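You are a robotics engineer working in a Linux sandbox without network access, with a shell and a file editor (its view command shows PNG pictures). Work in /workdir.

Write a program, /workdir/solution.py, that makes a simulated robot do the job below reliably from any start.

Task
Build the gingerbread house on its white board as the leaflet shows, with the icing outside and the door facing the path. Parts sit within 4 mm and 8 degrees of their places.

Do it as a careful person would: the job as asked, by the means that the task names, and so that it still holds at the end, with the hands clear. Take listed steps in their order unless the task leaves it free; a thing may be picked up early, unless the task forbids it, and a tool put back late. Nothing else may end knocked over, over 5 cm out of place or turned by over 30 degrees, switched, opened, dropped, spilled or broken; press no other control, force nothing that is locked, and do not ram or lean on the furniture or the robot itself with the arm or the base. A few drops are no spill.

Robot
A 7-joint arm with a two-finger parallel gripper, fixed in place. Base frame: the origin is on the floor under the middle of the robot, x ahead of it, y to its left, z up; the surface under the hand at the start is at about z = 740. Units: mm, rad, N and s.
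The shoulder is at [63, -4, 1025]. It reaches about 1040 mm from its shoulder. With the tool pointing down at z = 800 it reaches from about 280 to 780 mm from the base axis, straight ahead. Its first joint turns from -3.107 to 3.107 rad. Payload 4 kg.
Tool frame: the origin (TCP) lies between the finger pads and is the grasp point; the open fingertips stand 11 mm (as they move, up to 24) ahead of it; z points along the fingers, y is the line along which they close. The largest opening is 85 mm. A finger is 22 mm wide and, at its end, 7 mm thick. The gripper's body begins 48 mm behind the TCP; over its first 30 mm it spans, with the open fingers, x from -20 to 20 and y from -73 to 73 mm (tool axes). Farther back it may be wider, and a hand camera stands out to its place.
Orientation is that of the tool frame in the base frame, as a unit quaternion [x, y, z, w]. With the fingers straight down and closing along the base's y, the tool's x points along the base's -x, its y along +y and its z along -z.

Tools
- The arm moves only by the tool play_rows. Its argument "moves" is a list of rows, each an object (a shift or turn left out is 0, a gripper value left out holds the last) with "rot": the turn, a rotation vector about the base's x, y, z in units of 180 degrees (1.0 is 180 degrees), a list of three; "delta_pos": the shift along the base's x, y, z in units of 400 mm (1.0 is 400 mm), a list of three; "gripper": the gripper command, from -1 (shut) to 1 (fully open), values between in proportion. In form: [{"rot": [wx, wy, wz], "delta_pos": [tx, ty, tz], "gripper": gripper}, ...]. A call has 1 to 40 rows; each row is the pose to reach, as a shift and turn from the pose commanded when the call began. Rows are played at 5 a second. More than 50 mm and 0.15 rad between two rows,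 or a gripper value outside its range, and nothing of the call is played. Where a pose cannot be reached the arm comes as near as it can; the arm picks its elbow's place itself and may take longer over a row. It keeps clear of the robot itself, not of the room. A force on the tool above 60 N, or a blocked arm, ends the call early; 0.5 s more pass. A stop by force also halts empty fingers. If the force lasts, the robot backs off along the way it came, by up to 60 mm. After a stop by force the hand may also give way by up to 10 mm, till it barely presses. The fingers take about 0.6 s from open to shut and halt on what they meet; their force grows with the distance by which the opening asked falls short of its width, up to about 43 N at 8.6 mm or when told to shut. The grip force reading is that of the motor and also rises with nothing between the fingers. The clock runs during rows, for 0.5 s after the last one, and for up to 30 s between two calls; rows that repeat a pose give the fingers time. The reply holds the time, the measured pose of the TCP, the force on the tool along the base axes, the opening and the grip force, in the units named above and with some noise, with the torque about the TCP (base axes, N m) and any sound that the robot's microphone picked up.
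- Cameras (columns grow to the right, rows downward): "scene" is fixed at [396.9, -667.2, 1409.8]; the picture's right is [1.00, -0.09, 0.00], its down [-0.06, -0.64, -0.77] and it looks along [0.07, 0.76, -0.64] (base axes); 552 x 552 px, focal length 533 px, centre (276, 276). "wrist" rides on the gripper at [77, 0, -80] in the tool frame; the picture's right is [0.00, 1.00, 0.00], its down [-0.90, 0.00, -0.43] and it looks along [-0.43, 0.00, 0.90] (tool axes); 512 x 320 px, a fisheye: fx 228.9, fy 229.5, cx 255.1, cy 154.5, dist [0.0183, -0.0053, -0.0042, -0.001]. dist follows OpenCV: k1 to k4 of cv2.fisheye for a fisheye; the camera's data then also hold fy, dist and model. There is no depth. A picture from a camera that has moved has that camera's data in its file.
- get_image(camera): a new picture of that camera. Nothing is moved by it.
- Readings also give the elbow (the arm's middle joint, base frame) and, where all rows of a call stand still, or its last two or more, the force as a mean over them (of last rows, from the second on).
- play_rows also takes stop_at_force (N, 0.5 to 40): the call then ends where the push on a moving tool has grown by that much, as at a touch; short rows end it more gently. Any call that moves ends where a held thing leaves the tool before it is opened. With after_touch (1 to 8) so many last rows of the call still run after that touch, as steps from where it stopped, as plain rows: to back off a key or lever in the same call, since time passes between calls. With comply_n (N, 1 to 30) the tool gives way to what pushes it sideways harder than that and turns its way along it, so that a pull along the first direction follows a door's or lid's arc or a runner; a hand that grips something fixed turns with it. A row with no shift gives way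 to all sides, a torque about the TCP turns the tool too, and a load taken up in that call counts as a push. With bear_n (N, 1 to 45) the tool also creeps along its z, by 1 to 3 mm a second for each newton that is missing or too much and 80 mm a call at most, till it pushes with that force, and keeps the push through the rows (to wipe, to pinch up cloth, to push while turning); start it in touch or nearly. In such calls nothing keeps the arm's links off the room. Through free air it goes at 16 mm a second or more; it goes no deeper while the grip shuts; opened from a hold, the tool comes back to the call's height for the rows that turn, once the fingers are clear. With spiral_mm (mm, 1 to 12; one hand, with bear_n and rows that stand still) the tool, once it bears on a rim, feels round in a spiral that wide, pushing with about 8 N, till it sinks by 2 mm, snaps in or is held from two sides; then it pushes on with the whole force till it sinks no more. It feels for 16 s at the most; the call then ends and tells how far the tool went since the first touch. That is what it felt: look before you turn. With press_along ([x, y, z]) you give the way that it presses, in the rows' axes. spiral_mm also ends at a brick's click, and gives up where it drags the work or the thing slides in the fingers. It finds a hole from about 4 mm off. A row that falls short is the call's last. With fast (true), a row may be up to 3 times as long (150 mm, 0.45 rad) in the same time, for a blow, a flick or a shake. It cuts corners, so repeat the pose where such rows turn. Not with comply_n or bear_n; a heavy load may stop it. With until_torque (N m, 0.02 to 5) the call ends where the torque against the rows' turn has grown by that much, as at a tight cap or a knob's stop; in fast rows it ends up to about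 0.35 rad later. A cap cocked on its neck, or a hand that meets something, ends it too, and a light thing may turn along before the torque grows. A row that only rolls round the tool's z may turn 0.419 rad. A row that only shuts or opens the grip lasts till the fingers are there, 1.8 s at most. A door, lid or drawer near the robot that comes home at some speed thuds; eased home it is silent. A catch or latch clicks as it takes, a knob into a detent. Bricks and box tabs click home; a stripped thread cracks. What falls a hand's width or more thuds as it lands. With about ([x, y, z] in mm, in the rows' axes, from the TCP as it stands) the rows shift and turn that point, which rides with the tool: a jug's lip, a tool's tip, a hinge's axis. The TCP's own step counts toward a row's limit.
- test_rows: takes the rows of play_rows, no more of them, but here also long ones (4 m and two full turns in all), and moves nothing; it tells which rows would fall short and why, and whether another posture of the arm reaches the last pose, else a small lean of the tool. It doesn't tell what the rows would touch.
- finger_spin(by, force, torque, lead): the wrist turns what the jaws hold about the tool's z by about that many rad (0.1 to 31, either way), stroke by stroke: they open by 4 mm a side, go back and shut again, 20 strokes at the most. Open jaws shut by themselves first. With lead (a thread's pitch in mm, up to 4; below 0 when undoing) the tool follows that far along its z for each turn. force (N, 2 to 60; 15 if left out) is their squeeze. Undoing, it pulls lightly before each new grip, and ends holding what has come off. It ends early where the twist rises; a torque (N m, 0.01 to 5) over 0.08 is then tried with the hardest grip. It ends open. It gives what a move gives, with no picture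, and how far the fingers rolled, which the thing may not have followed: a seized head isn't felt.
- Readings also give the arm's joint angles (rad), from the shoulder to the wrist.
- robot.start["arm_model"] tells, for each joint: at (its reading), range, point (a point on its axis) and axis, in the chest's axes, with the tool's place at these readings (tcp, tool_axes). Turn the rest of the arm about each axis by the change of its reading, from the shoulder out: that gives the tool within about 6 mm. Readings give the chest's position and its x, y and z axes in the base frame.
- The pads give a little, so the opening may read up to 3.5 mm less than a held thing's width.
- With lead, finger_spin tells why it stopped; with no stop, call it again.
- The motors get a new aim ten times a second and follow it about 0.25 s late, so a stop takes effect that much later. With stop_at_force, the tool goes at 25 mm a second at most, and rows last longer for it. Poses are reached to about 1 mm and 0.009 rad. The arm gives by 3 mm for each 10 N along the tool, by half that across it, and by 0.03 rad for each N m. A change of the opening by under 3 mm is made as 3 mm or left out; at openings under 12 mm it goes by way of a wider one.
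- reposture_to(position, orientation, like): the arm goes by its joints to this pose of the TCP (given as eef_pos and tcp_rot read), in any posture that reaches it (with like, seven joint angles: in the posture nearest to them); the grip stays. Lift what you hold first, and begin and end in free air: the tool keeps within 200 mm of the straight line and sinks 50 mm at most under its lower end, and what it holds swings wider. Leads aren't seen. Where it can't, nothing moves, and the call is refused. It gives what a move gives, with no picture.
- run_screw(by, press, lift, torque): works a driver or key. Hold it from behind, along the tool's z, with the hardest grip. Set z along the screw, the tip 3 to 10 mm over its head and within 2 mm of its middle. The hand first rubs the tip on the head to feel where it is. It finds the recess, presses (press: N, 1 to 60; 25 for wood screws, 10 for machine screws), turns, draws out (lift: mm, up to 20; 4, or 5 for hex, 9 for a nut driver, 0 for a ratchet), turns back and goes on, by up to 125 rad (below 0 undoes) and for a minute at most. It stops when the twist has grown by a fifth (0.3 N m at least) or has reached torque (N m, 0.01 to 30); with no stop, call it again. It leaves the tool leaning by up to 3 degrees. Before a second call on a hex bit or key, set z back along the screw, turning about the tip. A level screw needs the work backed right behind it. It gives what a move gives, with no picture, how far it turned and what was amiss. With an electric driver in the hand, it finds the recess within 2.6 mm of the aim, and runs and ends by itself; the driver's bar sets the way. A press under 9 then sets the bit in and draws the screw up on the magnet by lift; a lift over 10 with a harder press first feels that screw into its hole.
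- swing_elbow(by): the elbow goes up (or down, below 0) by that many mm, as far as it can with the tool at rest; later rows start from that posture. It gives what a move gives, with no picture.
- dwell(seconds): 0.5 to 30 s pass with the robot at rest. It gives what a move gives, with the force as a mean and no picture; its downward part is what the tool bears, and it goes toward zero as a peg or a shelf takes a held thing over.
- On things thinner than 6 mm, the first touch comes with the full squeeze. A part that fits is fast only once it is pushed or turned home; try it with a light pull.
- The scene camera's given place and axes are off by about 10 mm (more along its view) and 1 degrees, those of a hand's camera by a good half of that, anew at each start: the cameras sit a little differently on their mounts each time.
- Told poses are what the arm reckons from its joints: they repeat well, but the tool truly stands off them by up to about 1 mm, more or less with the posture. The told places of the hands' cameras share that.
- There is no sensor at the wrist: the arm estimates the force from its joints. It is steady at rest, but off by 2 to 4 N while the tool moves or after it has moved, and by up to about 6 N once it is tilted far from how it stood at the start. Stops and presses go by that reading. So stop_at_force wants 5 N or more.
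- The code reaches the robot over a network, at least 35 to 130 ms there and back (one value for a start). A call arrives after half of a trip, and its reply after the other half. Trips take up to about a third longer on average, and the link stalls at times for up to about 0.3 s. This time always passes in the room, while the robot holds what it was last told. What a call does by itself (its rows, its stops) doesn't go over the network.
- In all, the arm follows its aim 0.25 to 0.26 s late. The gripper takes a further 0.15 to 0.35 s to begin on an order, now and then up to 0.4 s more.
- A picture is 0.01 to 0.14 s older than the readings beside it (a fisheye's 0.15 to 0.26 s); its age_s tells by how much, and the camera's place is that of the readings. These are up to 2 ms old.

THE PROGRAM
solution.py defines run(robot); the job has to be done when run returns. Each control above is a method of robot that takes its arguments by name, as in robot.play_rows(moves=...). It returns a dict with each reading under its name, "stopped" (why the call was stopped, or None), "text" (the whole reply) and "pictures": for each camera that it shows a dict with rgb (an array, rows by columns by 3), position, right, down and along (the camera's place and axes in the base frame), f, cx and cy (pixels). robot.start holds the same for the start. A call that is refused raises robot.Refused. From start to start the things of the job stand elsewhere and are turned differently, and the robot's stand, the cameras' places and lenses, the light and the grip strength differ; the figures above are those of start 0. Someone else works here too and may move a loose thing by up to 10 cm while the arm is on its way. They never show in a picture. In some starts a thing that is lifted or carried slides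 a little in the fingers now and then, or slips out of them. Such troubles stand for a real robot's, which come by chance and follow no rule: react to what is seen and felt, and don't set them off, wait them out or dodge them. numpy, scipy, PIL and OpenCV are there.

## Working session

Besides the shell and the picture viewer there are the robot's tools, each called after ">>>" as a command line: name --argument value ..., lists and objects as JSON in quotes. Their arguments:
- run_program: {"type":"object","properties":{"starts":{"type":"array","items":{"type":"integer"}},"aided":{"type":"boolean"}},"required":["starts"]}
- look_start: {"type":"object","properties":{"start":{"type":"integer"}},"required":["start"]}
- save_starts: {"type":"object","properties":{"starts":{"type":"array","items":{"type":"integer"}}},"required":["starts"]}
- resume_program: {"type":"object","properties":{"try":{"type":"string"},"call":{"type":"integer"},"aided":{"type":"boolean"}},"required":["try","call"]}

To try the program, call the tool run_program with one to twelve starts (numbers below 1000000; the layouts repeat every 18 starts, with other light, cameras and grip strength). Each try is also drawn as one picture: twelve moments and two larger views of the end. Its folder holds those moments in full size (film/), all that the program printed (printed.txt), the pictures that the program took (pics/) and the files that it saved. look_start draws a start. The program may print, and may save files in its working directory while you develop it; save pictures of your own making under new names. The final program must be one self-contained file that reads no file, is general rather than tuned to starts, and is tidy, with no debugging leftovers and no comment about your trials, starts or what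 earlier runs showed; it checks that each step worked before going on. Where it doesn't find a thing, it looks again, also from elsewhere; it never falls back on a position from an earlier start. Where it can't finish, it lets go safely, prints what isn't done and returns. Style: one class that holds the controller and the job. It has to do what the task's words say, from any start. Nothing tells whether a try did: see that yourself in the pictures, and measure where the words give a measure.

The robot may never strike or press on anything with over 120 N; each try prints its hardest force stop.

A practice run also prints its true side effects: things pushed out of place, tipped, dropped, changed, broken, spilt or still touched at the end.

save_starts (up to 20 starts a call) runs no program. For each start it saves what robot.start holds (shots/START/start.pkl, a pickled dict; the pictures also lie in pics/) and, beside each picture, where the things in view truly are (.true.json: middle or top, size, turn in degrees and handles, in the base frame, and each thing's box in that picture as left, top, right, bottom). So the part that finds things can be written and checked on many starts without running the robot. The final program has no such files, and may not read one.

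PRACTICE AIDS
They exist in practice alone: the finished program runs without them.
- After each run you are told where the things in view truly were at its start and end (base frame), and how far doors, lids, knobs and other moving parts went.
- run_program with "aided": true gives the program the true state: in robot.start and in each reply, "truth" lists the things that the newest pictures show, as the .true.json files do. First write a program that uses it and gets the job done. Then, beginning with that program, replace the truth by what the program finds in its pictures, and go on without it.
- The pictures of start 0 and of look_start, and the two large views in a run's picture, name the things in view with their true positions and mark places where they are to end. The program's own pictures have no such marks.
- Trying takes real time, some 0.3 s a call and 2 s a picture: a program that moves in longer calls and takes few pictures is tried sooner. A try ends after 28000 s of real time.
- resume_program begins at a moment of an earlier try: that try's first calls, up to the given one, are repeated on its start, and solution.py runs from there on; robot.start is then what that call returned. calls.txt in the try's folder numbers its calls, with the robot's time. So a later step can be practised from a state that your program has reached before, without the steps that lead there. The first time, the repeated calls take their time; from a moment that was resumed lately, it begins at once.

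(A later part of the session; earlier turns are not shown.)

```bash
cd /workdir; sed -n 1,420p ginger.py
```

```text
"""Builds the gingerbread house of the leaflet on its slotted board."""
import contextlib
import functools
import itertools
from types import SimpleNamespace

import cv2
import numpy as np
from scipy.ndimage import gaussian_filter1d
from scipy.spatial import ConvexHull
from scipy.spatial.transform import Rotation

TABLE = 740.0
VERTICAL = np.array([0.0, 0.0, 1.0])
SHOULDER = np.array([60.0, 0.0, 1025.0])
UPPER_ARM, FOREARM, HAND = 420.7, 314.5, 309.5
FINGERTIP, LIFT, PINCH, BALL = 24.0, 28.0, 32.0, 61.5
ROOMY, TIGHT = 5.0, 0.3
SHORTEST_SPAN, LONGEST_SPAN, FULL_SPAN = 265.0, 727.0, 734.5
PLAIN, WHITE, GINGER, WOOD, RED, GREEN, DARK, INK, BRIGHT, HIDDEN = range(10)
TINTS = np.array([[0.92, 0.92, 0.92], [1.0, 1.0, 1.0], [0.7, 0.42, 0.22], [1.05, 0.87, 0.6], [0.7, 0.2, 0.25],
                  [0.2, 0.4, 0.2], [0.3, 0.3, 0.3], [0.5, 0.35, 0.3], [1.12, 1.15, 1.17], [0.2, 0.2, 0.2]])
SURVEY = [(600, 70), (600, -230), (560, 380)]
ASTRAY = [2, 0, 2, 0, 3, 0]
FLAT_SLIDE = np.array([1, 0, 1, 0, 1, 0])
SPREADS = {"roof": [8, 8, 4, 3, 3, 5], "chimney": [8, 8, 0.05, 0.1, 0.1, 5]}
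SURE = {"board": 0.6, "rack": 0.7, "tray": 0.6, "leaflet": 0.45}


def pose(x=0.0, y=0.0, z=0.0, roll=0.0, pitch=0.0, yaw=0.0):
    """A 4x4 pose from millimetres and degrees about the fixed x, y and z axes."""
    result = np.eye(4)
    result[:3, :3] = Rotation.from_euler("xyz", [roll, pitch, yaw], degrees=True).as_matrix()
    result[:3, 3] = x, y, z
    return result


def nudge(step):
    """A 4x4 pose from a shift and a rotation vector."""
    result = pose(*step[:3])
    result[:3, :3] = Rotation.from_rotvec(step[3:]).as_matrix()
    return result


def offset(start, end):
    """The shift and rotation vector from one pose to another, in the first one's axes."""
    change = np.linalg.inv(start) @ end
    return np.r_[change[:3, 3], Rotation.from_matrix(change[:3, :3]).as_rotvec()]


def placed(frame, points):
    return points @ frame[:3, :3].T + frame[:3, 3]


def way_up(frame):
    """The way in which a part comes off its seat: along its own z, or straight up if it lies."""
    return frame[:3, 2] if frame[2, 2] > 0.7 else VERTICAL


def above(frame, height):
    return pose(*way_up(frame) * height) @ frame


def rise(seat, frame):
    return (frame - seat)[:3, 3] @ way_up(seat)


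def levelled(frame, height):
    return pose(*frame[:2, 3], height, yaw=np.degrees(np.arctan2(frame[1, 0], frame[0, 0])))


def resting(body, turn, height):
    """The pose of a shape that is turned in some way, with its middle over the origin and its underside at a height."""
    return pose(*-placed(turn, body.centre)[:2], height - placed(turn, body.corners)[:, 2].min()) @ turn


def unit(vectors):
    return vectors / (np.linalg.norm(vectors, axis=-1, keepdims=True) + 1e-12)


def box(xs, ys, zs):
    return list(itertools.product(xs, ys, zs))


def upright(outline, ys=(-3.5, 3.5)):
    return [(x, y, z) for x, z in outline for y in ys]


def level(outline, zs):
    return [(x, y, z) for x, y in outline for z in zs]


def arc(x, y, radius, start=0, end=360, count=13, squash=1.0):
    angles = np.radians(np.linspace(start, end, count))
    return list(zip(x + radius * np.cos(angles), y + squash * radius * np.sin(angles)))


def turned(profile, count=17):
    return [point for radius, z in profile for point in level(arc(0, 0, radius, count=count), [z])]


def mirrored(outline):
    return outline + [(-x, z) for x, z in reversed(outline)]


def dots_along(corners, spacing):
    """Evenly spread points on a polyline, with their tangents."""
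    rows = []
    for start, end in zip(np.array(corners[:-1], float), np.array(corners[1:], float)):
        count = max(1, round(np.linalg.norm(end - start) / spacing))
        rows += [np.r_[start + (end - start) * (k + 0.5) / count, unit(end - start)] for k in range(count)]
    return rows


def shape(pieces, icing=(), spacing=4.0):
    """A body of convex coloured pieces: its planes, surface points, edges and icing lines."""
    planes, cloud, edges, skins = [], [], [], {}
    for colour, corners in pieces:
        hull = ConvexHull(np.array(corners, float))
        planes.append(np.unique(hull.equations.round(5) + 0.0, axis=0))
        for face, (triangle, others) in enumerate(zip(hull.simplices, hull.neighbors)):
            points = hull.points[triangle]
            count = int(np.linalg.norm(points - np.roll(points, 1, 0), axis=1).max() / spacing) + 1
            shares = np.array([(i, j, count - i - j) for i in range(count + 1) for j in range(count + 1 - i)])
            cloud += list(shares @ points / count)
            area = np.linalg.norm(np.cross(points[1] - points[0], points[2] - points[0]))
            skins.setdefault(colour, []).append((area, points))
            for k, other in enumerate(others):
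                if other > face and hull.equations[face, :3] @ hull.equations[other, :3] < 0.999:
                    edges += dots_along(np.delete(points, k, 0), spacing)
    cloud, edges = np.array(cloud), np.array(edges)
    cloud = cloud[np.unique((cloud / [spacing, spacing, spacing]).round(), axis=0, return_index=True)[1]]
    edges = edges[np.unique(edges[:, :3].round(), axis=0, return_index=True)[1]]
    corners = np.vstack([corners for _, corners in pieces])
    centre = (corners.min(0) + corners.max(0)) / 2
    counts = [len(group) for group in planes]
    chance, probes = np.random.default_rng(0), []
    for areas, triangles in (map(np.array, zip(*skin)) for skin in skins.values()):
        chosen = triangles[chance.choice(len(areas), 70, p=areas / areas.sum())]
        probes.append(np.einsum("nk,nkj->nj", chance.dirichlet([1, 1, 1], 70), chosen))
    tinted = dict(zip(skins, probes)).get(GINGER, probes[0])
    rim = edges[chance.choice(len(edges), 120), :3]
    probes.append(rim + 8 * unit((rim - centre) / np.ptp(corners, axis=0)))
    return SimpleNamespace(
        planes=np.vstack(planes), owner=np.repeat(np.arange(len(counts)), counts),
        starts=np.cumsum([0] + counts[:-1]), colours=np.array([colour for colour, _ in pieces]),
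        corners=corners, cloud=np.vstack([cloud, corners]), edges=edges, probes=np.vstack(probes), tinted=tinted,
        icing=np.array([dot for line in icing for dot in dots_along(line, spacing)]).reshape(-1, 6),
        centre=centre, radius=np.linalg.norm(corners - centre, axis=1).max())


def tab(half):
    return GINGER, box((-half, half), (-3.5, 3.5), (0, -8)) + box((2 - half, half - 2), (-1.5, 1.5), [-10])


def piped(outline):
    return upright(outline, [-3.9])


def gable_shape(door):
    pieces = [(GINGER, upright(mirrored([(55, 0), (55, 65), (0, 111.15)]))), tab(30)]
    peg = upright([(28.3, 0), (28.3, 9), (30.7, 12), (41.9, 12), (44.3, 9), (44.3, 0)])
    pieces += [(GINGER, placed(pose(z=111.15, pitch=40, yaw=yaw), np.array(peg))) for yaw in (0, 180)]
    icing = [piped(mirrored([(51, 3), (51, 62.5), (0.01, 105.5)]))]
    if door:
        doorway = [(15.5, 2)] + arc(0, 35.2, 15.5, 0, 180, 9) + [(-15.5, 2)]
        return shape(pieces + [(RED, upright(doorway, (-3.7, -3)))], icing + [piped(doorway)])
    frame = mirrored([(0.01, 37.5), (14, 37.5), (14, 65.5), (0.01, 65.5)])
    return shape(pieces + [(HIDDEN, box((-12, 12), (-3.6, 3.6), (40, 64)))], icing + [piped(frame)])


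def wall_shape():
    windows = [(WHITE, box((x - 12.5, x + 12.5), (-4, -3), (16.5, 41.5))) for x in (-22.5, 22.5)]
    scallops = [piped(arc(x, 58, 7.5, 200, 340, 5)) for x in np.arange(-37.5, 38, 15)]
    return shape([(GINGER, box((-49, 49), (-3.5, 3.5), (0, 63))), tab(24)] + windows, scallops)


def tree_shape():
    tiers = [mirrored(side) for side in ([(22, 0), (9.4, 23)], [(18, 23), (7, 44)], [(13, 44), (0, 66)])]
    painted = [mirrored(side)
               for side in ([(19.4, 1.5), (7.9, 23.3)], [(15.7, 23.3), (5.7, 43.7)], [(11.2, 43.7), (0, 64.5)])]
    return shape([(GINGER, upright(tier)) for tier in tiers] + [tab(8)]
                 + [(GREEN, upright(tier, (-3.55, 3.55))) for tier in painted], spacing=3)


def roof_shape():
    pieces = [(GINGER, box(xs, (-44, top), (0, 7)))
              for xs, top in (((-70, -9.8), 43.6), ((-9.8, 9.8), 35.5), ((9.8, 70), 43.6))]
    pieces += [(DARK, box((x - 4.6, x + 4.6), (-1.15, 16.65), (-0.1, 7.1))) for x in (-53.5, 53.5)]
    pieces.append((RED, turned([(9.2, 7), (9.2, 15), (8, 19.5), (4.6, 23), (0.5, 24)])))
    rows = {31: np.arange(-60, 61, 15), 13.6: (-37.5, -22.5, 22.5, 37.5), -3.4: (-30, -15, 15, 30),
            -16.6: np.arange(-52.5, 53, 15), -30.6: np.arange(-60, 61, 15)}
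    return shape(pieces, [level(arc(x, y, 7.5, 205, 335, 4), [7.4]) for y, xs in rows.items() for x in xs])


def chimney_shape():
    pieces = [(WHITE, box((-17.6, 17.6), (-9.1, 9.1), (50.7, 54.6))),
              (GINGER, box((-17, 17), (-8, 8), (20.5, 50.5))),
              (GINGER, upright(mirrored([(4, 0), (6, 2), (6, 20.5)]), (-8, 8)))]
    pieces += [(GINGER, upright([(6 * s, 20.5), (17 * s, 11.5), (17 * s, 20.5)], (-8, 8))) for s in (-1, 1)]
    return shape(pieces, [upright([(-15, z), (15, z)], [y]) for z in (30, 40) for y in (-8.4, 8.4)], spacing=3)


def stick_shape():
    ball = turned(arc(0, BALL, 8.5, -80, 80, 7))
    return shape([(RED, ball), (WHITE, turned([(3.5, 0), (5, 1.5), (5, 55)]))], spacing=3)


def board_shape():
    slots = [(0, 71.3, 30.5, 3.9), (0, -35.3, 30.5, 3.9), (51.4, 18, 3.9, 24.6), (-51.4, 18, 3.9, 24.6),
             (98.6, -54.7, 8.5, 3.9), (-98.6, -54.7, 8.5, 3.9)]
    pieces = [(BRIGHT, box((-130, 130), (-100, 100), (-20, 0))),
              (RED, box((-130.3, 130.3), (-100.3, 100.3), (-16, -4)))]
    pieces += [(DARK, box((x - a, x + a), (y - b, y + b), (-1, 0.05))) for x, y, a, b in slots]
    pieces += [(DARK, level(arc(x, -79.7, 5.35), (-1, 0.05))) for x in (-35.9, 35.9)]
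    pieces += [(GINGER, level(arc(0, y, 11, count=17, squash=0.67), (-0.2, 0.3))) for y in (-53, -71, -89)]
    return shape(pieces, spacing=6)


def fingertip(gap):
    """How far the fingertips stand ahead of the TCP at an opening."""
    return FINGERTIP - 57 * (1 - np.sqrt(1 - ((gap / 2 - 5) / 57) ** 2))


def hand_shape(gap, fingers_only=False):
    """The gripper at an opening, with its camera and the wrist, in tool axes."""
    half, tip = gap / 2, fingertip(gap)
    pieces = [box((-20, 20), (-75, 75), (-78, -48)),
              box((-38, 38), (-45, 45), [-100]) + box((-22, 22), (-70, 70), [-78]),
              turned([(47, -100), (47, -HAND - 46)], 9),
              box((66, 102), (-14, 14), (-120, -80)) + box([38], (-14, 14), (-132, -103)),
              box((-57, -30), (-20, 20), (-128, -84)), box((0, 83), (-47, 47), (-166, -138))]
    for s in (-1, 1):
        pieces.append(box((-11, 11), (s * half, s * (half + 7)), (tip, tip - 37.5))
                      + box((-11, 11), [s * (half + 14)], (tip - 6.5, tip - 37.5)))
        pieces.append(box((-14, 14), (s * (half + 2), s * (half + 15)), [tip - 28])
                      + box((-20, 20), (s * (half + 4), s * (half + 37 - 0.13 * gap)), [tip - 44])
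                      + box((-20, 20), (s * 8, s * (64 + 0.13 * gap)), [-65]))
    return shape([(HIDDEN, piece) for piece in (pieces[:1] + pieces[6:] if fingers_only else pieces)], spacing=40)


def cast(body, origin, rays):
    """Where rays first meet a shape: distance, colour and surface normal, all in the shape's axes."""
    distance, colour, normal = np.full(len(rays), np.inf), np.zeros(len(rays), int), np.zeros((len(rays), 3))
    middle = body.centre - origin
    close = np.flatnonzero(middle @ middle - (unit(rays) @ middle) ** 2 < body.radius ** 2 + 1)
    slope = rays[close] @ body.planes[:, :3].T + 1e-12
    reach = -(body.planes[:, :3] @ origin + body.planes[:, 3]) / slope
    inward = np.where(slope < 0, reach, -np.inf)
    enter = np.maximum.reduceat(inward, body.starts, axis=1)
    leave = np.minimum.reduceat(np.where(slope > 0, reach, np.inf), body.starts, axis=1)
    enter[(enter > leave) | (enter < 0)] = np.inf
    piece = enter.argmin(1)
    distance[close], colour[close] = enter.min(1), body.colours[piece]
    normal[close] = body.planes[np.where(body.owner == piece[:, None], inward, -np.inf).argmax(1), :3]
    return distance, colour, normal


def leaflet_shape():
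    """The leaflet leans back from its lower edge; its brown pictures tell where it stands."""
    pictures = [(96, 52, 25, 24), (-95, 58, 24, 22), (-40, 235, 10, 11), (55, 232, 17, 12), (147, 232, 19, 14),
                (-147, 138, 17, 16), (-50, 112, 25, 10), (50, 137, 19, 16), (150, 137, 19, 16)]
    pieces = [(WHITE, box((-210, 210), (0, 3), (0, 297)))]
    pieces += [(INK, box((x - a, x + a), (-0.3, 1), (z - b, z + b))) for x, z, a, b in pictures]
    return shape([(colour, placed(pose(roll=-27), np.array(corners))) for colour, corners in pieces], spacing=12)


def rack_shape(half_width):
    return shape([(WOOD, box((-half_width, half_width), (-150, 150), (-16, 0)))], spacing=8)


def gap_to(body, points):
    """How near the points come to a shape, negative if one is inside."""
    low, high = body.corners.min(0) - 40, body.corners.max(0) + 40
    points = points[((points > low) & (points < high)).all(1)]
    sides = points @ body.planes[:, :3].T + body.planes[:, 3]
    return np.maximum.reduceat(sides, body.starts, axis=1).min(initial=40.0)


def wrist_of(tool):
    return tool[:3, 3] - HAND * tool[:3, 2] - SHOULDER


def arm_joints(tool):
    """Joint angles for a tool pose with the elbow up, or None where the arm can't get there."""
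    wrist = wrist_of(tool)
    span = np.linalg.norm(wrist)
    if not SHORTEST_SPAN < span < FULL_SPAN:
        return None
    elbow = np.arccos((span ** 2 - UPPER_ARM ** 2 - FOREARM ** 2) / (2 * UPPER_ARM * FOREARM))
    turn = np.arctan2(wrist[1], wrist[0])
    lean = np.arccos(wrist[2] / span) - np.arcsin(FOREARM * np.sin(elbow) / span)
    rest = Rotation.from_euler("ZY", [turn, lean + elbow]).as_matrix().T @ tool[:3, :3] * [-1, -1, 1]
    joints = np.array([turn, lean, 0, elbow, -np.arctan2(rest[1, 2], rest[0, 2]), np.arccos(rest[2, 2]),
                       -np.arctan2(rest[2, 1], -rest[2, 0])])
    return joints if abs(turn) < 1.6 and abs(joints[4]) < 2.8 and joints[5] < 2.04 else None


def tool_poses(joints):
    """The tool's poses for rows of joint angles."""
    upper = Rotation.from_euler("ZY", joints[:, :2])
    lower = upper * Rotation.from_euler("ZY", joints[:, 2:4] * [-1, 1])
    axes = (lower * Rotation.from_euler("ZYZ", joints[:, 4:] * [-1, 1, -1])).as_matrix() * [-1, -1, 1]
    poses = np.tile(np.eye(4), (len(joints), 1, 1))
    poses[:, :3, :3] = axes
    poses[:, :3, 3] = (SHOULDER + upper.apply([0, 0, UPPER_ARM]) + lower.apply([0, 0, FOREARM])
                       + HAND * axes[:, :, 2])
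    return poses


def strain(tool):
    """How awkward a tool pose is for the arm: 0 is easy, infinite is out of reach."""
    joints = arm_joints(tool)
    if (joints is None or np.linalg.norm(wrist_of(tool)) > LONGEST_SPAN
            or abs(joints[4]) > 2.3 or not 0.15 < joints[5] < 1.98 or abs(joints[6]) > 2.85):
        return np.inf
    excess = [0.75 - joints[3], joints[3] - 2.2, joints[5] - 1.75, 0.5 - joints[5], abs(joints[6]) - 2.5]
    return 60 * np.maximum(excess, 0).sum()


def straight(start, end, step, turn=6.3):
    """Poses on the straight way from one pose to another, some mm or degrees apart, the first one left out."""
    change = offset(start, end)
    count = int(max(np.linalg.norm(change[:3]) / step, np.degrees(np.linalg.norm(change[3:])) / turn)) + 1
    return [start @ nudge(change * k / count) for k in range(1, count + 1)]


def swing(stations, fineness=1):
    """Poses on the way through these joint angles, a row apart or some times finer."""
    poses = []
    for start, end in zip(stations[:-1], stations[1:]):
        rough = tool_poses(np.linspace(start, end, 9))
        steps = np.array([offset(a, b) for a, b in zip(rough[:-1], rough[1:])])
        count = int(8 * max(np.linalg.norm(steps[:, :3], axis=1).max() / 32,
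                            np.linalg.norm(steps[:, 3:], axis=1).max() / 0.12)) + 1
        poses += list(tool_poses(np.linspace(start, end, count * fineness + 1)[1:]))
        poses.append(poses[-1])
    return poses


def raised(tool, height):
    """A tool pose lifted by some height, and pointed outward where the arm would be too short for that."""
    lifted = pose(z=height) @ tool
    outward = Rotation.from_rotvec(unit(np.cross(wrist_of(tool), VERTICAL)) * np.radians(0.5)).as_matrix()
    for _ in range(80):
        joints = arm_joints(lifted)
        if np.linalg.norm(wrist_of(lifted)) > LONGEST_SPAN or (joints is not None and joints[5] > 1.95):
            lifted[:3, :3] = outward @ lifted[:3, :3]
    return lifted


def ramp(values, low, high):
    return np.clip((values - low) / (high - low), 0, 1)


def likenesses(rgb):
    """For each pixel of a white-balanced picture, how much it looks like each of the colours."""
    red, green, blue = np.moveaxis(np.log(cv2.GaussianBlur(rgb, (0, 0), 0.7) + 0.03), 2, 0)
    hue, strength = np.degrees(np.arctan2(green - blue, red - green)), np.hypot(red - green, green - blue)
    maps = np.zeros(rgb.shape[:2] + (HIDDEN + 1,), np.float32)
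    tinted, grey = ramp(strength, 0.1, 0.25), ramp(strength, 0.3, 0.15)
    woody = ramp(hue, 49, 54) * ramp(strength, 0.68, 0.55)
    maps[..., WOOD] = tinted * woody * ramp(hue, 80, 70)
    maps[..., GINGER] = tinted * (1 - woody) * ramp(hue, 20, 32) * ramp(hue, 70, 60) * ramp(red, -1.2, -0.7)
    maps[..., RED] = ramp(strength, 0.15, 0.4) * ramp(np.abs(hue), 30, 18)
    maps[..., GREEN] = tinted * ramp(hue, 68, 85)
    maps[..., WHITE] = grey * ramp(green, -0.6, -0.2)
    maps[..., BRIGHT] = maps[..., WHITE] * (0.6 + 0.4 * ramp(green, 0.0, 0.12))
    maps[..., DARK] = ramp(cv2.morphologyEx(green, cv2.MORPH_BLACKHAT, np.ones((17, 17))), 0.15, 0.6)
    maps[..., INK] = ramp(green, -0.1, -0.5) * ramp(strength, 0.04, 0.15)
    return maps


def project(picture, points):
    """Pixels of points in the base frame; far outside the picture for those that the lens doesn't see."""
    local = placed(np.linalg.inv(picture.told @ picture.eye.local), points)
    side = np.hypot(local[..., 0], local[..., 1]) + 1e-9
    angle = np.arctan2(side, local[..., 2])
    if picture.dist is None:
        radius = np.tan(np.minimum(angle, 1.4))
    else:
        radius = np.where(angle > 1.3, 9, angle * np.polyval(picture.dist, angle ** 2))
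    return local[..., :2] * (radius / side)[..., None] * picture.focal + picture.centre


def sight(picture, pixels):
    """The camera's place and the rays through some pixels, in the base frame."""
    flat = (pixels - picture.centre) / picture.focal
    radius = np.linalg.norm(flat, axis=1)
    angle = np.arctan(radius)
    for _ in range(0 if picture.dist is None else 4):
        angle = radius / np.polyval(picture.dist, np.minimum(angle, 1.4) ** 2)
    frame = picture.told @ picture.eye.local
    return frame[:3, 3], np.c_[unit(flat) * np.sin(angle)[:, None], np.cos(angle)] @ frame[:3, :3].T


def in_view(picture, pixels, border=3):
    inside = ((pixels >= border) & (pixels <= np.array(picture.rgb.shape[1::-1]) - 1 - border)).all(-1)
    return inside & (picture.dist is None or np.linalg.norm(pixels - picture.centre, axis=-1) < 243)


def sampled(image, pixels):
    """An image's values at a table of pixels."""
    return cv2.remap(image, pixels.astype(np.float32), None, cv2.INTER_CUBIC, borderMode=cv2.BORDER_REPLICATE)


def edge_frames(middle, half_length, half_width):
    """Frames on the edges of a plate round its middle: x along the edge, y into the plate."""
    halves = half_length, half_width
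    return [middle @ pose(yaw=90 * k) @ pose(share * halves[k % 2], -halves[1 - k % 2])
            for k in range(4) for share in (-0.72, -0.33, 0.33, 0.72)]


def near(first, second, distance, angle):
    change = offset(first, second)
    return np.linalg.norm(change[:3]) < distance and np.linalg.norm(change[3:]) < np.radians(angle)


DOWN = pose(pitch=180)
CAMERA = pose(77, 0, -80, roll=-25.48, yaw=90)
```

```bash
cd /workdir; sed -n 420,900p ginger.py
```

```text
CAMERA = pose(77, 0, -80, roll=-25.48, yaw=90)
ROOF = pose(z=111.15, roll=40) @ pose(y=-44.05)

# The leaflet's steps: the part, its places on the board, and the side step that keeps it off its neighbours.
STEPS = [("window gable", [pose(0, 71.3, yaw=180)], 0),
         ("wall", [pose(51.4, 17.7, yaw=90), pose(-51.4, 17.7, yaw=-90)], 5),
         ("door gable", [pose(0, -35.4)], 6),
         ("roof", [pose(0, 18, yaw=90) @ ROOF, pose(0, 18, yaw=-90) @ ROOF], 0),
         ("chimney", [pose(0, 18, 94.7)], 0),
         ("tree", [pose(98.6, -54.7), pose(-98.6, -54.7)], 0),
         ("stick", [pose(35.9, -79.7, -10), pose(-35.9, -79.7, -10)], 0)]

# How each kind of part is handled, in mm and degrees.
# pivots: grasp points (x, z, price); yaws: ways of gripping; turns: ways of sitting in its place;
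# gap, grip: the opening before and while it is held; depth: of the fingertips beyond the grasp point;
# foot: how deep it goes in; hover: how high the hand waits over it; spare: how far it may slide in the fingers;
# play, slack: spreads of its pose in a slot and in the fingers; upsets: wrong poses that it can rest in;
# rims: grasps for when it lies (y, z, axis to close along, width, depth, price);
# edges: where a finger may get under it; stands, lies: how it can be set down loose.
ASKEW = [pose(z=6), pose(7, 0, 6.5, pitch=-8), pose(-7, 0, 6.5, pitch=8)]
PLATE = dict(yaws=(0, 180), turns=(0,), width=7, gap=26, grip=0, depth=12, foot=10, hover=45, spare=12, stands=[],
             play=[0.4, 0.4, 0.2, 0.8, 0.2, 0.3], slack=[0.7, 0.3, 0.3, 0.3, 0.5, 0.3])
GABLE = dict(PLATE, pivots=[(0, 90, 0)], rims=[(0, 91.5, 0, 79.6, 2.3, 70)],
             upsets=[pose(roll=6.8), pose(roll=-6.8)] + ASKEW, edges=edge_frames(pose(z=32.5, roll=90), 55, 32.5))
KINDS = {
    "window gable": GABLE,
    "door gable": GABLE,
    "wall": dict(PLATE, gap=22, hover=40, upsets=ASKEW, rims=[(0, 26.5, 2, 73, 2.3, 70)],
                 pivots=[(0, 50, 0), (0, 59, 10), (22, 57, 14), (-22, 57, 14), (33, 57, 20), (-33, 57, 20)],
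                 stands=[pose(pitch=90), pose(pitch=-90)], edges=edge_frames(pose(z=31.5, roll=90), 49, 31.5)),
    "tree": dict(PLATE, pivots=[(0, 46, 0)], upsets=[pose(z=6)], rims=[(0, 23.3, 0, 36, 2.3, 70)],
                 edges=edge_frames(pose(z=34, roll=90), 10, 16)),
    "roof": dict(pivots=[(0, 19.5, 0)], yaws=range(0, 360, 30), turns=(0,), width=18.4, gap=44, grip=13.5, depth=10,
                 foot=12, hover=35, spare=4, play=[0.8, 0.8, 0.5, 1, 0.5, 0.5], slack=[1.5, 1.5, 1.5, 3, 3, 4],
                 upsets=[pose(z=6)], rims=[(-4.25, 3.5, 1, 79.5, 1.5, 70)], stands=[pose()],
                 lies=[pose(roll=159.5), pose(roll=-159.5)], edges=edge_frames(pose(z=3.5), 70, 44)),
    "chimney": dict(pivots=[(0, 48, 0)], yaws=(0, 90, 180, 270), turns=(0, 180), width=19, gap=44, grip=0, depth=10,
                    foot=24, hover=35, spare=6, play=[1, 1.5, 0.5, 2, 2, 3], slack=[1, 0.5, 0.3, 1, 1, 1],
                    upsets=[pose(z=9), pose(z=18)], rims=[(0, 40, 0, 35, 6.5, 70), (0, 40, 1, 18, 10, 70)],
                    stands=[pose()]),
    "stick": dict(pivots=[(0, BALL, 0)], yaws=range(0, 360, 30), turns=range(0, 360, 30), width=17, gap=40, grip=13,
                  depth=9, foot=10, hover=35, spare=4, play=[0.4, 0.4, 0.2, 1.5, 1.5, 0],
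                  slack=[0.4, 0.4, 0.3, 0.4, 0.4, 0], rims=[(0, BALL, 0, 17, 6.5, 60), (0, 36, 0, 11, 5, 80)],
                  stands=[], lies=[pose(roll=86.5)],
                  upsets=[pose(roll=6 + yaw % 60 / 5, yaw=yaw) @ pose(yaw=-yaw) for yaw in range(0, 360, 30)])}


class HouseBuilder:
    """Keeps a model of the table up to date from pictures, and moves the parts to their places."""

    def __init__(self, robot):
        self.robot = robot
        self.hand = SimpleNamespace(name="hand", parent=None, local=None)
        self.pinch = SimpleNamespace(name="pinch", number=None, local=np.eye(4))
        self.eyes = {name: SimpleNamespace(name=name, local=np.eye(4), white=None) for name in ("scene", "wrist")}
        self.bias, self.opening, self.picture = np.zeros(3), 85.0, None
        self.things, self.origins, self.hand_shapes = [], {}, {}
        self.note(robot.start)
        self.board = self.add("board", board_shape(), BRIGHT, height=20, shifted=False)
        self.rack = self.add("rack", rack_shape(85), WOOD, height=16, shifted=False)
        self.tray = self.add("tray", rack_shape(90), WOOD, height=16)
        self.holders = self.tray, self.rack, self.board
        self.leaflet = self.add("leaflet", leaflet_shape(), WHITE, height=0)
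        self.add("window gable", gable_shape(False), GINGER, self.rack, pose(0, 120))
        self.add("door gable", gable_shape(True), GINGER, self.rack, pose(0, 60))
        for y in (-60, 0):
            self.add("wall", wall_shape(), GINGER, self.rack, pose(0, y))
        for x in (-42, 42):
            self.add("tree", tree_shape(), GINGER, self.rack, pose(x, -120))
        self.roofs = [self.add("roof", roof_shape(), GINGER, height=16) for _ in range(2)]
        self.chimney = self.add("chimney", chimney_shape(), GINGER, height=0)
        for x in (-60, 60):
            self.add("stick", stick_shape(), RED, self.tray, pose(x, 125, -10))
        self.parts = [thing for thing in self.things if thing.name in KINDS]

    # The model of the table

    def add(self, name, body, colour, parent=None, seat=None, **traits):
        """A thing's pose is local to its parent. A part has a seat there, and an anchor from which it is fitted."""
        thing = SimpleNamespace(name=name, number=len(self.things), shape=body, colour=colour, parent=parent,
                                local=seat, seat=seat, anchor=seat, lost=None, tumbled=False, balked=[],
                                sided=name != "stick",
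                                **{"edges": [], "lies": [pose(roll=90), pose(roll=-90)], **KINDS.get(name, {})},
                                **traits)
        self.things.append(thing)
        return thing

    def where(self, thing, picture=None):
        """A thing's pose in the base frame, now or at the time of a picture; None if it isn't known."""
        if thing is None:
            return np.eye(4)
        if thing is self.hand and picture is not None:
            return picture.tool @ np.diag([1, 1 - self.pinch.local[1, 3] / 100, 1, 1])
        frame = self.where(thing.parent, picture)
        return None if frame is None or thing.local is None else frame @ thing.local

    def settle(self, part, holder, seat):
        """Notes that a part rests at a seat of a holder, or of the table."""
        if holder is self.tray and part.name == "roof":
            holder, seat = None, self.tray.local @ seat
        part.parent, part.local, part.seat, part.anchor = holder, seat, seat, seat

    def misplaced(self, part):
        change = offset(part.seat, part.anchor)
        return change[2] > 3.5 or np.linalg.norm(change[3:5]) > np.radians(3)

    def family(self, thing):
        return [thing] + [kin for other in self.things if other.parent is thing for kin in self.family(other)]

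    def held(self):
        return next((part for part in self.parts if part.parent is self.hand), None)

    def hand_at(self, gap, fingers_only=False):
        key = int(round(gap)), fingers_only
        if key not in self.hand_shapes:
            self.hand_shapes[key] = hand_shape(*key)
        return self.hand_shapes[key]

    def obstacles(self, *left_out):
        return np.vstack([np.zeros((0, 3))] + [
            placed(self.where(thing), thing.shape.cloud) for thing in self.things
            if self.where(thing) is not None and thing.parent is not self.hand and thing not in left_out])

    def clearance(self, part):
        """How far a loose part is from the table or the nearest other thing, negative if it is inside."""
        points = placed(part.local, part.shape.cloud)
        return min(points[:, 2].min() - TABLE,
                   *(gap_to(thing.shape, placed(np.linalg.inv(self.where(thing)), points)) for thing in self.things
                     if thing is not part and self.where(thing) is not None))

    def bed(self, stick):
        """Lets a loose stick down on what is beneath it, upright or lying; pictures hardly show its white shaft."""
        before, axis, ball = stick.local, stick.local[:3, 2], placed(stick.local, BALL * VERTICAL)
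        tilt, yaw = np.degrees([np.arccos(min(axis[2], 1)), np.arctan2(axis[0], -axis[1])])
        balls = [ball + height * VERTICAL for height in np.arange(-3, 3.1, 0.75)]
        standing = [levelled(before @ pose(z=BALL), ball[2] - BALL) for ball in balls]
        lying = [pose(*ball, roll=tilt + turn, yaw=yaw) @ pose(z=-BALL) for ball in balls for turn in range(-12, 13)]
        for frame in standing + sorted(lying, key=lambda frame: placed(frame, stick.shape.centre)[2]):
            stick.local = frame
            if abs(self.clearance(stick)) < 0.5:
                self.say("bed", stick, before, stick.local)
                return
        stick.local = before

    def bodies(self, tool, gap, load):
        return [(self.hand_at(gap), tool)] + ([(load.shape, tool @ load.local)] if load else [])

    def underside(self, tool, gap, load):
        return min(placed(frame, body.corners)[:, 2].min() for body, frame in self.bodies(tool, gap, load))

    def room(self, tool, points, gap, load=None):
        """The least distance of the hand, and of a part that it holds, from the table and the points."""
        gaps = [gap_to(body, placed(np.linalg.inv(frame), points)) for body, frame in self.bodies(tool, gap, load)]
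        return min(self.underside(tool, gap, load) - TABLE, *gaps)

    # Seeing

    def look(self, camera="wrist"):
        return self.develop(camera, self.robot.get_image(camera=camera)["pictures"][camera])

    def develop(self, camera, data):
        told = pose(*data["position"])
        told[:3, :3] = Rotation.from_matrix(np.array([data["right"], data["down"], data["along"]]).T).as_matrix()
        if camera == "wrist":
            tool = told @ np.linalg.inv(CAMERA)
            self.bias += 0.4 * (tool - self.hand.local)[:3, 3]
            self.hand.local = tool
        picture = SimpleNamespace(
            eye=self.eyes[camera], told=told, tool=self.hand.local, gap=self.reply["finger_gap"],
            rgb=np.asarray(data["rgb"], np.float32), centre=np.array([data["cx"], data["cy"]]),
            focal=np.array([data["f"], data.get("fy", data["f"])]),
            dist=np.r_[np.array(data["dist"])[::-1], 1] if "dist" in data else None)
        if picture.eye.white is None:
            pixels = project(picture, np.array(box(np.arange(380, 760, 8), np.arange(-300, 440, 8), [TABLE])))
            colours = sampled(picture.rgb, pixels[in_view(picture, pixels)][None])[0]
            picture.eye.white = np.median(colours[colours[:, 2] >= np.median(colours[:, 2])], axis=0)
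        picture.rgb = picture.rgb / picture.eye.white
        picture.maps = likenesses(picture.rgb)
        return picture

    def expect(self, picture, pixels, only=None):
        """What some pixels should show: distance, colour, surface normal and the thing's number."""
        origin, rays = sight(picture, pixels)
        distance = (TABLE - origin[2]) / np.minimum(rays[:, 2], -1e-3)
        colour, owner = np.full(len(rays), PLAIN), np.full(len(rays), -1)
        normal = np.tile(VERTICAL, (len(rays), 1))
        bodies = [(thing.number, thing.shape, self.where(thing, picture)) for thing in only or self.things]
        if only is None:
            bodies.append((-1, self.hand_at(picture.gap, picture.eye.name == "wrist"), picture.tool))
        for number, body, frame in bodies:
            if frame is not None:
                inverse = np.linalg.inv(frame)
                hit = cast(body, placed(inverse, origin), rays @ inverse[:3, :3].T)
                nearer = hit[0] < distance
                distance[nearer], colour[nearer], owner[nearer] = hit[0][nearer], hit[1][nearer], number
                normal[nearer] = hit[2][nearer] @ frame[:3, :3].T
        return SimpleNamespace(distance=distance, colour=colour, normal=normal, owner=owner,
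                               points=origin + rays * distance[:, None])

    def marks(self, picture, things, reach):
        """Dots on the things' visible edges and icing lines, each with the picture's answer across it."""
        dots, owners, icing = [], [], []
        for thing in things:
            frame, own = self.where(thing, picture), np.vstack([thing.shape.edges, thing.shape.icing])
            dots.append(np.c_[placed(frame, own[:, :3]), own[:, 3:] @ frame[:3, :3].T])
            owners += [thing.number] * len(own)
            icing += [False] * len(thing.shape.edges) + [True] * len(thing.shape.icing)
        dots, owners, icing = np.vstack(dots), np.array(owners), np.array(icing)
        pixels = project(picture, dots[:, :3])
        dots, owners, icing, pixels = (a[in_view(picture, pixels, 5)] for a in (dots, owners, icing, pixels))
        along = (project(picture, dots[:, :3] + dots[:, 3:] * 0.01) - pixels) / 0.01
        across = unit(along)[:, ::-1] * [1, -1]
        rays = dots[:, :3] - (picture.told @ picture.eye.local)[:3, 3]
        distance = np.linalg.norm(rays, axis=1)
        grain = distance / picture.focal[0]
        seen = self.expect(picture, np.vstack([pixels + across * s for s in (-1.3, -0.02, 0.02, 1.3)]))
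        depth, colour, normal = (np.array(np.split(a, 4)) for a in (seen.distance, seen.colour, seen.normal))
        same = colour[:-1] == colour[1:]
        even = same & ((normal[:-1] * normal[1:]).sum(2) > 0.85)
        border, crease = same[0] & ~same[1] & same[2], even[0] & same[1] & ~even[1] & even[2] & ~icing
        facing = np.abs((normal[1] * unit(rays)).sum(1)) > 0.3
        keep = np.flatnonzero(
            (np.abs(depth[1:3] - distance).min(0) < np.where(icing, 3, 1)) & (colour != HIDDEN).all(0)
            & (np.linalg.norm(along, axis=1) * grain > 0.25) & np.where(icing, facing, border | crease))
        if not len(keep):
            return None
        faint = (np.isin(colour[1:3], (WHITE, PLAIN, BRIGHT)).all(0) & ~icing
                 & ((colour[1:3] == WHITE).any(0) | crease))
        points, owners, icing, pixels, across, grain, crease, faint = (
            a[keep] for a in (dots[:, :3], owners, icing, pixels, across, grain, crease, faint))
        steps = np.arange(-reach - 3, reach + 3.01, 0.5)
        line = pixels[:, None] + across[:, None] * steps[:, None]
        profile = sum(sampled(picture.rgb, line + across[:, None, ::-1] * [s, -s]) for s in (-0.8, 0, 0.8)) / 3
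        slope = gaussian_filter1d(profile, 1.4, axis=1, order=1) * 2
        contrast = unit(TINTS[colour[2, keep]] - TINTS[colour[1, keep]])
        answer = np.where(crease[:, None], np.linalg.norm(slope, axis=2), (slope * contrast[:, None]).sum(2))
        halves = np.clip(2.4 / grain, 2, 6).astype(int)
        for half in set(halves[icing]):
< truncated lines 239-253 >
...axis) - marks.pixels) * marks.across).sum(1)
                         for axis in np.eye(3)], 1) / 0.01
        if item is self.pinch:
            frame = marks.picture.tool
            sign = (marks.owners == self.held().number) * ((frame[:3, 3] - marks.points) @ frame[:3, 1]) / 100
        elif item.name in self.eyes:
            frame, sign = marks.picture.told @ item.local, np.full(len(pull), -1.0 * (marks.picture.eye is item))
        else:
            frame = self.where(item, marks.picture)
            sign = 1.0 * np.isin(marks.owners, [kin.number for kin in self.family(item)])
        turn = np.cross(marks.points - frame[:3, 3], pull)
        return np.c_[pull @ frame[:3, :3], turn @ frame[:3, :3]] * sign[:, None]

    def fit(self, pictures, free, reaches=(6, 3, 2)):
        """Moves things and cameras till their edges meet those in the pictures.

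        Each entry of free is a thing or camera with the spreads of its six freedoms, in mm and degrees.
        Returns, for each, the share of its marks that was met; 0 where too few are in view.
        """
        spreads = np.concatenate([np.r_[spread[:3], np.radians(spread[3:])] for _, spread in free]) + 1e-6
        origins = [item.local for item, _ in free]
        numbers = {kin.number for item, _ in free for kin in self.family(item) if item.name not in self.eyes}
        if free[0][0].name in self.eyes:
            numbers |= {thing.number for thing in self.things if thing is not self.leaflet}
        things = [thing for thing in self.things if thing.number in numbers and self.where(thing) is not None]
        for reach in reaches:
            found = [marks for marks in (self.marks(picture, things, reach) for picture in pictures) if marks]
            if not found:
                return [0.0] * len(free)
            levers = np.block([[self.levers(marks, item) for item, _ in free] for marks in found]) * spreads
            spot, merit, trust, leeway = (np.concatenate([getattr(marks, key) for marks in found])
                                          for key in ("spot", "merit", "trust", "leeway"))
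            drift = np.concatenate([offset(origin, item.local) for origin, (item, _) in zip(origins, free)]) / spreads
            change = np.zeros(len(spreads))
            for width in np.geomspace(reach * 0.7, max(0.45, reach / 6), 10):
                share = merit * np.exp(-0.5 * ((spot - (levers @ change)[:, None]) / width) ** 2)
                share /= share.sum(1, keepdims=True) + 0.15
                weight = share.sum(1) * trust / max(width, 0.6) ** 2
                aim = (share * spot).sum(1) / (share.sum(1) + 1e-9)
                change = np.linalg.solve(levers.T @ (levers * weight[:, None]) + np.eye(len(spreads)),
                                         levers.T @ (weight * aim) - drift)
            for (item, _), step in zip(free, (change * spreads).reshape(-1, 6)):
                item.local = item.local @ nudge(step)
        met = (merit * (np.abs(spot - (levers @ change)[:, None]) < leeway[:, None])).max(1) > 0.2
        return [met @ (trust * own) / max(trust @ own, 15) for own in levers.reshape(len(met), -1, 6).any(2).T]

    def probe(self, picture, thing, alone):
        """Points that should show the thing's colours, or lie just beside it, with their colours and weights."""
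        family = self.family(thing)
        points = np.vstack([placed(self.where(kin, picture), kin.shape.probes[::1 if kin is thing else 3])
                            for kin in family])
        pixels = project(picture, points)
        seen = self.expect(picture, pixels, family if alone else None)
        own = np.isin(seen.owner, [kin.number for kin in family])
        beside = ~own & (seen.colour != thing.colour) & (thing.colour != WHITE)
        keep = (own | beside) & (seen.colour != HIDDEN) & (alone | in_view(picture, pixels))
        points, colours = np.where(own[:, None], seen.points, points)[keep], np.where(own, seen.colour, PLAIN)[keep]
        weights = np.bincount(colours, minlength=1)[colours] ** -0.5
        return points, colours, weights / (weights.sum() + 1e-9)

    def colour_maps(self, picture, thing):
        maps = picture.maps.copy()
        maps[..., PLAIN] = (1 - maps[..., thing.colour]) * (0.5 + 0.5 * maps[..., [WHITE, WOOD]].max(2))
        return maps

    def likeness(self, picture, thing):
        """How well the picture's colours bear out where the thing is thought to be, from 0 to 1."""
        points, colours, weights = self.probe(picture, thing, False)
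        column, row = project(picture, points).round().astype(int).T
        return self.colour_maps(picture, thing)[row, column, colours] @ weights * min((colours != PLAIN).sum() / 40, 1)

    def unexplained(self, picture, thing):
        """Colour maps in which to look for a thing, with what the other things account for toned down."""
        before, thing.local = thing.local, None
        maps = self.colour_maps(picture, thing)
        grid = np.stack(np.meshgrid(np.arange(0, maps.shape[1], 2.0), np.arange(0, maps.shape[0], 2.0)), -1)
        seen = self.expect(picture, grid.reshape(-1, 2))
        known = np.where(thing.tumbled & (seen.owner == self.leaflet.number), INK, seen.colour).reshape(grid.shape[:2])
        known = np.where(in_view(picture, grid, 0), known, HIDDEN).repeat(2, 0).repeat(2, 1)
        for colour in (GINGER, RED, GREEN, INK, WOOD):
            taken = np.isin(known, (GINGER, RED, INK, WOOD) if colour == INK else (colour, INK))
            maps[cv2.dilate(taken.astype(np.uint8), np.ones((3, 3))) > 0, colour] *= 0.3
        maps[known == HIDDEN] = 0.35
        thing.local = before
        return maps

    def candidates(self, picture, maps, thing, rest, centre, span, count):
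        """The poses, within a span of a centre, at which the thing best fits the picture's colours."""
        cell = np.clip(thing.shape.radius / 35, 2.5, 4)
        inner = (np.array(span) / cell).astype(int)
        border = int((thing.shape.radius + np.linalg.norm(thing.shape.centre) + 20) / cell)
        xs, ys = (centre[k] + cell * np.arange(-inner[k] - border, inner[k] + border + 1) for k in (0, 1))
        pixels, layers, found, apart = {}, {}, [], max(12, thing.shape.radius / 6)
        yaws = (-130, -50) if thing is self.leaflet else (0, 360)
        for yaw in np.arange(*yaws, min(np.degrees(11 / thing.shape.radius), 15)):
            thing.local = pose(centre[0], centre[1], yaw=yaw) @ rest
            score = np.zeros(2 * inner + 1, np.float32)
            for point, colour, weight in zip(*self.probe(picture, thing, True)):
                storey = round((point[2] - rest[2, 3]) / (2 * cell))
                if storey not in pixels:
                    plane = np.stack(np.broadcast_arrays(xs[:, None], ys, rest[2, 3] + storey * 2 * cell), -1)
                    pixels[storey] = project(picture, plane).astype(np.float32)
                if (storey, colour) not in layers:
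                    layers[storey, colour] = cv2.GaussianBlur(cv2.remap(
                        maps[..., colour], pixels[storey], None, cv2.INTER_LINEAR, borderValue=0.35), (0, 0), 0.6)
                i, j = np.clip(((point[:2] - centre[:2]) / cell).round().astype(int) + border, 0, 2 * border)
                score += np.float32(weight) * layers[storey, colour][i:i + score.shape[0], j:j + score.shape[1]]
            for _ in range(3):
                i, j = np.unravel_index(score.argmax(), score.shape)
                found.append((score[i, j], pose(xs[i + border], ys[j + border], yaw=yaw) @ rest))
                score[max(i - 8, 0):i + 9, max(j - 8, 0):j + 9] = 0
        best = []
        for _, frame in sorted(found, key=lambda entry: -entry[0]):
            if len(best) < count and not any(near(frame, other, apart, 23) for other in best):
                best.append(frame)
        return best

    def spread(self, thing):
        """How far a loose thing may be from where it is thought to be: it gets moved along what it rests on."""
        if thing.tumbled:
            up = np.abs(thing.local[2, :3])
            return np.r_[0.5 + 6 * np.sqrt(1.001 - up ** 2), 0.2 + 5 * up]
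        return SPREADS.get(thing.name, [8, 8, 1, 0.1, 0.1, 5])

    def support(self, pictures, part, others):
        """The share of a part's marks that the pictures bear out, of those that would tell other poses from its own."""
        motions, met, total = np.array([offset(part.anchor, other) for other in others]).T, 0, 0
        for marks in filter(None, (self.marks(picture, [part], 2) for picture in pictures)):
            weight = marks.trust * np.minimum((self.levers(marks, part) @ motions / 4) ** 2, 1).mean(1)
            met += weight @ (marks.merit * np.exp(-0.5 * (marks.spot / marks.leeway[:, None] / 0.8) ** 2)).max(1)
            total += weight.sum()
        return met / (total + 1) if total > (2 if part.parent is self.hand else 7) else np.nan

    def choose(self, pictures, part, others, spread, *extra):
        """Moves a part's anchor to one of some other poses, if the pictures clearly speak for that."""
        trials, before = [], [item.local for item, _ in extra]
        for start in [part.anchor] + others:
            part.local = start
            self.fit(pictures, [(part, np.hypot(spread, ASTRAY) if trials else spread), *extra],
                     (7, 4, 2) if part.name == "roof" else (5, 3, 2))
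            trials.append((self.support(pictures, part, others), part.local))
            for (item, _), local in zip(extra, before):
                item.local = local
            if not trials[0][0] < 0.6:
                break
        share, local = max(trials, key=lambda trial: np.nan_to_num(trial[0]))
        moved = share > max(trials[0][0] + 0.2, 0.42) and np.isfinite(trials[0][0])
        moved |= part.parent is self.hand and share > 0.55 and np.linalg.norm(offset(part.anchor, local)[[0, 2]]) > 2.5
        self.say("choose", part, [trial[0] for trial in trials], moved, offset(part.anchor, local))
        part.local = part.anchor = local if moved else part.anchor

    def review(self, pictures, part):
        """Finds how a part stands in its seat: it may lean, or not be right down."""
        self.choose(pictures, part, [part.seat @ upset for upset in [np.eye(4)] + part.upsets], part.play)
        if rise(part.seat, part.anchor) < -1.5:
            part.local = part.anchor = part.seat

    def present(self, part):
        """Tells whether the last picture, and one from the side, show a part at its seat."""
        pictures = [self.picture] + self.side_view()
        for other in self.family(part.parent)[1:]:
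            self.review(pictures, other)
        share, likeness = self.fit([self.picture], [(part, part.play)], (5, 3, 2))[0], self.likeness(self.picture, part)
        self.say("present", part, share, likeness, offset(part.seat, part.local))
        points, colours, _ = self.probe(self.picture, part, False)
        column, row = project(self.picture, points[colours == RED]).round().astype(int).T
        part.local = part.anchor
        coloured = part.name != "stick" or self.picture.maps[row, column, RED].sum() > 20
        return share > 0.5 and share + likeness > 1.1 and coloured

    def track(self, picture, thing, side=()):
        """Refines the pose of a loose thing and its parts; if the picture doesn't show it there, says so."""
        family = self.family(thing)
        before = [(kin.local, kin.anchor) for kin in family]
        if thing.name not in KINDS:
            thing.local = levelled(thing.local, (thing.local[2, 3] + TABLE + thing.height) / 2)
        share = self.fit([picture, *side], [(thing, self.spread(thing))], (8, 4, 2))[0]
        for part in family[1:] if share > 0.3 else []:
            anchor, upsets = part.anchor, [part.seat @ upset for upset in part.upsets]
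            if self.misplaced(part) or self.support([picture], part, upsets) < 0.35:
                self.review([picture], part)
            if part.anchor is not anchor:
                share = self.fit([picture], [(thing, self.spread(thing))], (4, 2))[0]
        likeness = max(self.likeness(view, thing) for view in (picture, *side))
        self.say("track", thing, share, likeness, offset(before[0][0], thing.local))
        outlined = share > 0.5 or (thing.tumbled and share + likeness > 1.2)
        if (outlined or likeness > 0.93) and (likeness > 0.35 or share > 0.85) and share + likeness > 1.05:
            if thing.name == "stick":
                self.bed(thing)
            return True
        for kin, poses in zip(family, before):
            kin.local, kin.anchor = poses
        return False

    def side_view(self):
        """A picture of the scene camera, lined up with the things on the table; none if that fails."""
        picture, eye = self.look("scene"), self.eyes["scene"]
        for spread, reaches in (([2, 2, 2, 0.1, 0.1, 0.1], (3, 2)), ([10, 10, 15, 1, 1, 1], (24, 14, 8, 4, 2, 2))):
            share = self.fit([picture], [(eye, spread)], reaches)[0]
            self.say("side", share, eye.local)
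            if share > 0.62:
                return [picture]
            eye.local = np.eye(4)
        return []

    def check_hold(self, part):
        """Finds how a part lies in the fingers; it may have slid, and swung if it is held off its middle."""
        fall, spread = unit(-self.picture.tool[2, :3] * [1, 0, 1]), np.array(part.grasp.slack)
        self.pinch.local = pose(y=0.33 * max(self.reply["gripper_force"], 0) ** (2 / 3))
        pinch, pads = (self.pinch, [0, 1, 0, 0, 0, 0]), part.grasp.pads
        if part.lifted:
            lever = np.cross(placed(part.anchor, part.shape.centre) - pads[:3, 3], fall)[1]
            lengths = (4, 8, 13, 19, 26) if part.sided or not part.grasp.rim else (-9, -5, 4, 8, 13)
            slides = [pose(*fall * length) @ pads @ pose(pitch=turn) @ np.linalg.inv(pads) @ part.anchor
                      for length in lengths for turn in {0, 7 * np.sign(lever) * (abs(lever) > 15)}]
            slides += [] if near(part.gripped, part.anchor, 1, 1) else [part.gripped]
            before = np.linalg.inv(pads) @ part.anchor
            self.choose([self.picture] + self.side_view(), part, slides, spread + 0.5 * (spread > 0), pinch)
            slide = offset(pads, part.anchor @ np.linalg.inv(before))
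            part.local = part.anchor = pads @ nudge(slide * (1 if part.name == "roof" else FLAT_SLIDE)) @ before
            spread[:3] = np.hypot(spread[:3] / 2, 1.5 * fall @ part.anchor[:3, :3])
        self.fit([self.picture], [(part, spread), pinch], (7, 4, 2) if part.name == "roof" else (5, 3, 2))

    def check(self, loose):
        """Takes a picture; tells whether a held part is still held, and a loose thing still in its place."""
        self.picture, part = self.look(), self.held()
        if part and self.reply["finger_gap"] < part.grasp.width - 3.3:
            self.say("dropped", part)
            part.lost = placed(self.where(part), part.shape.centre)
```

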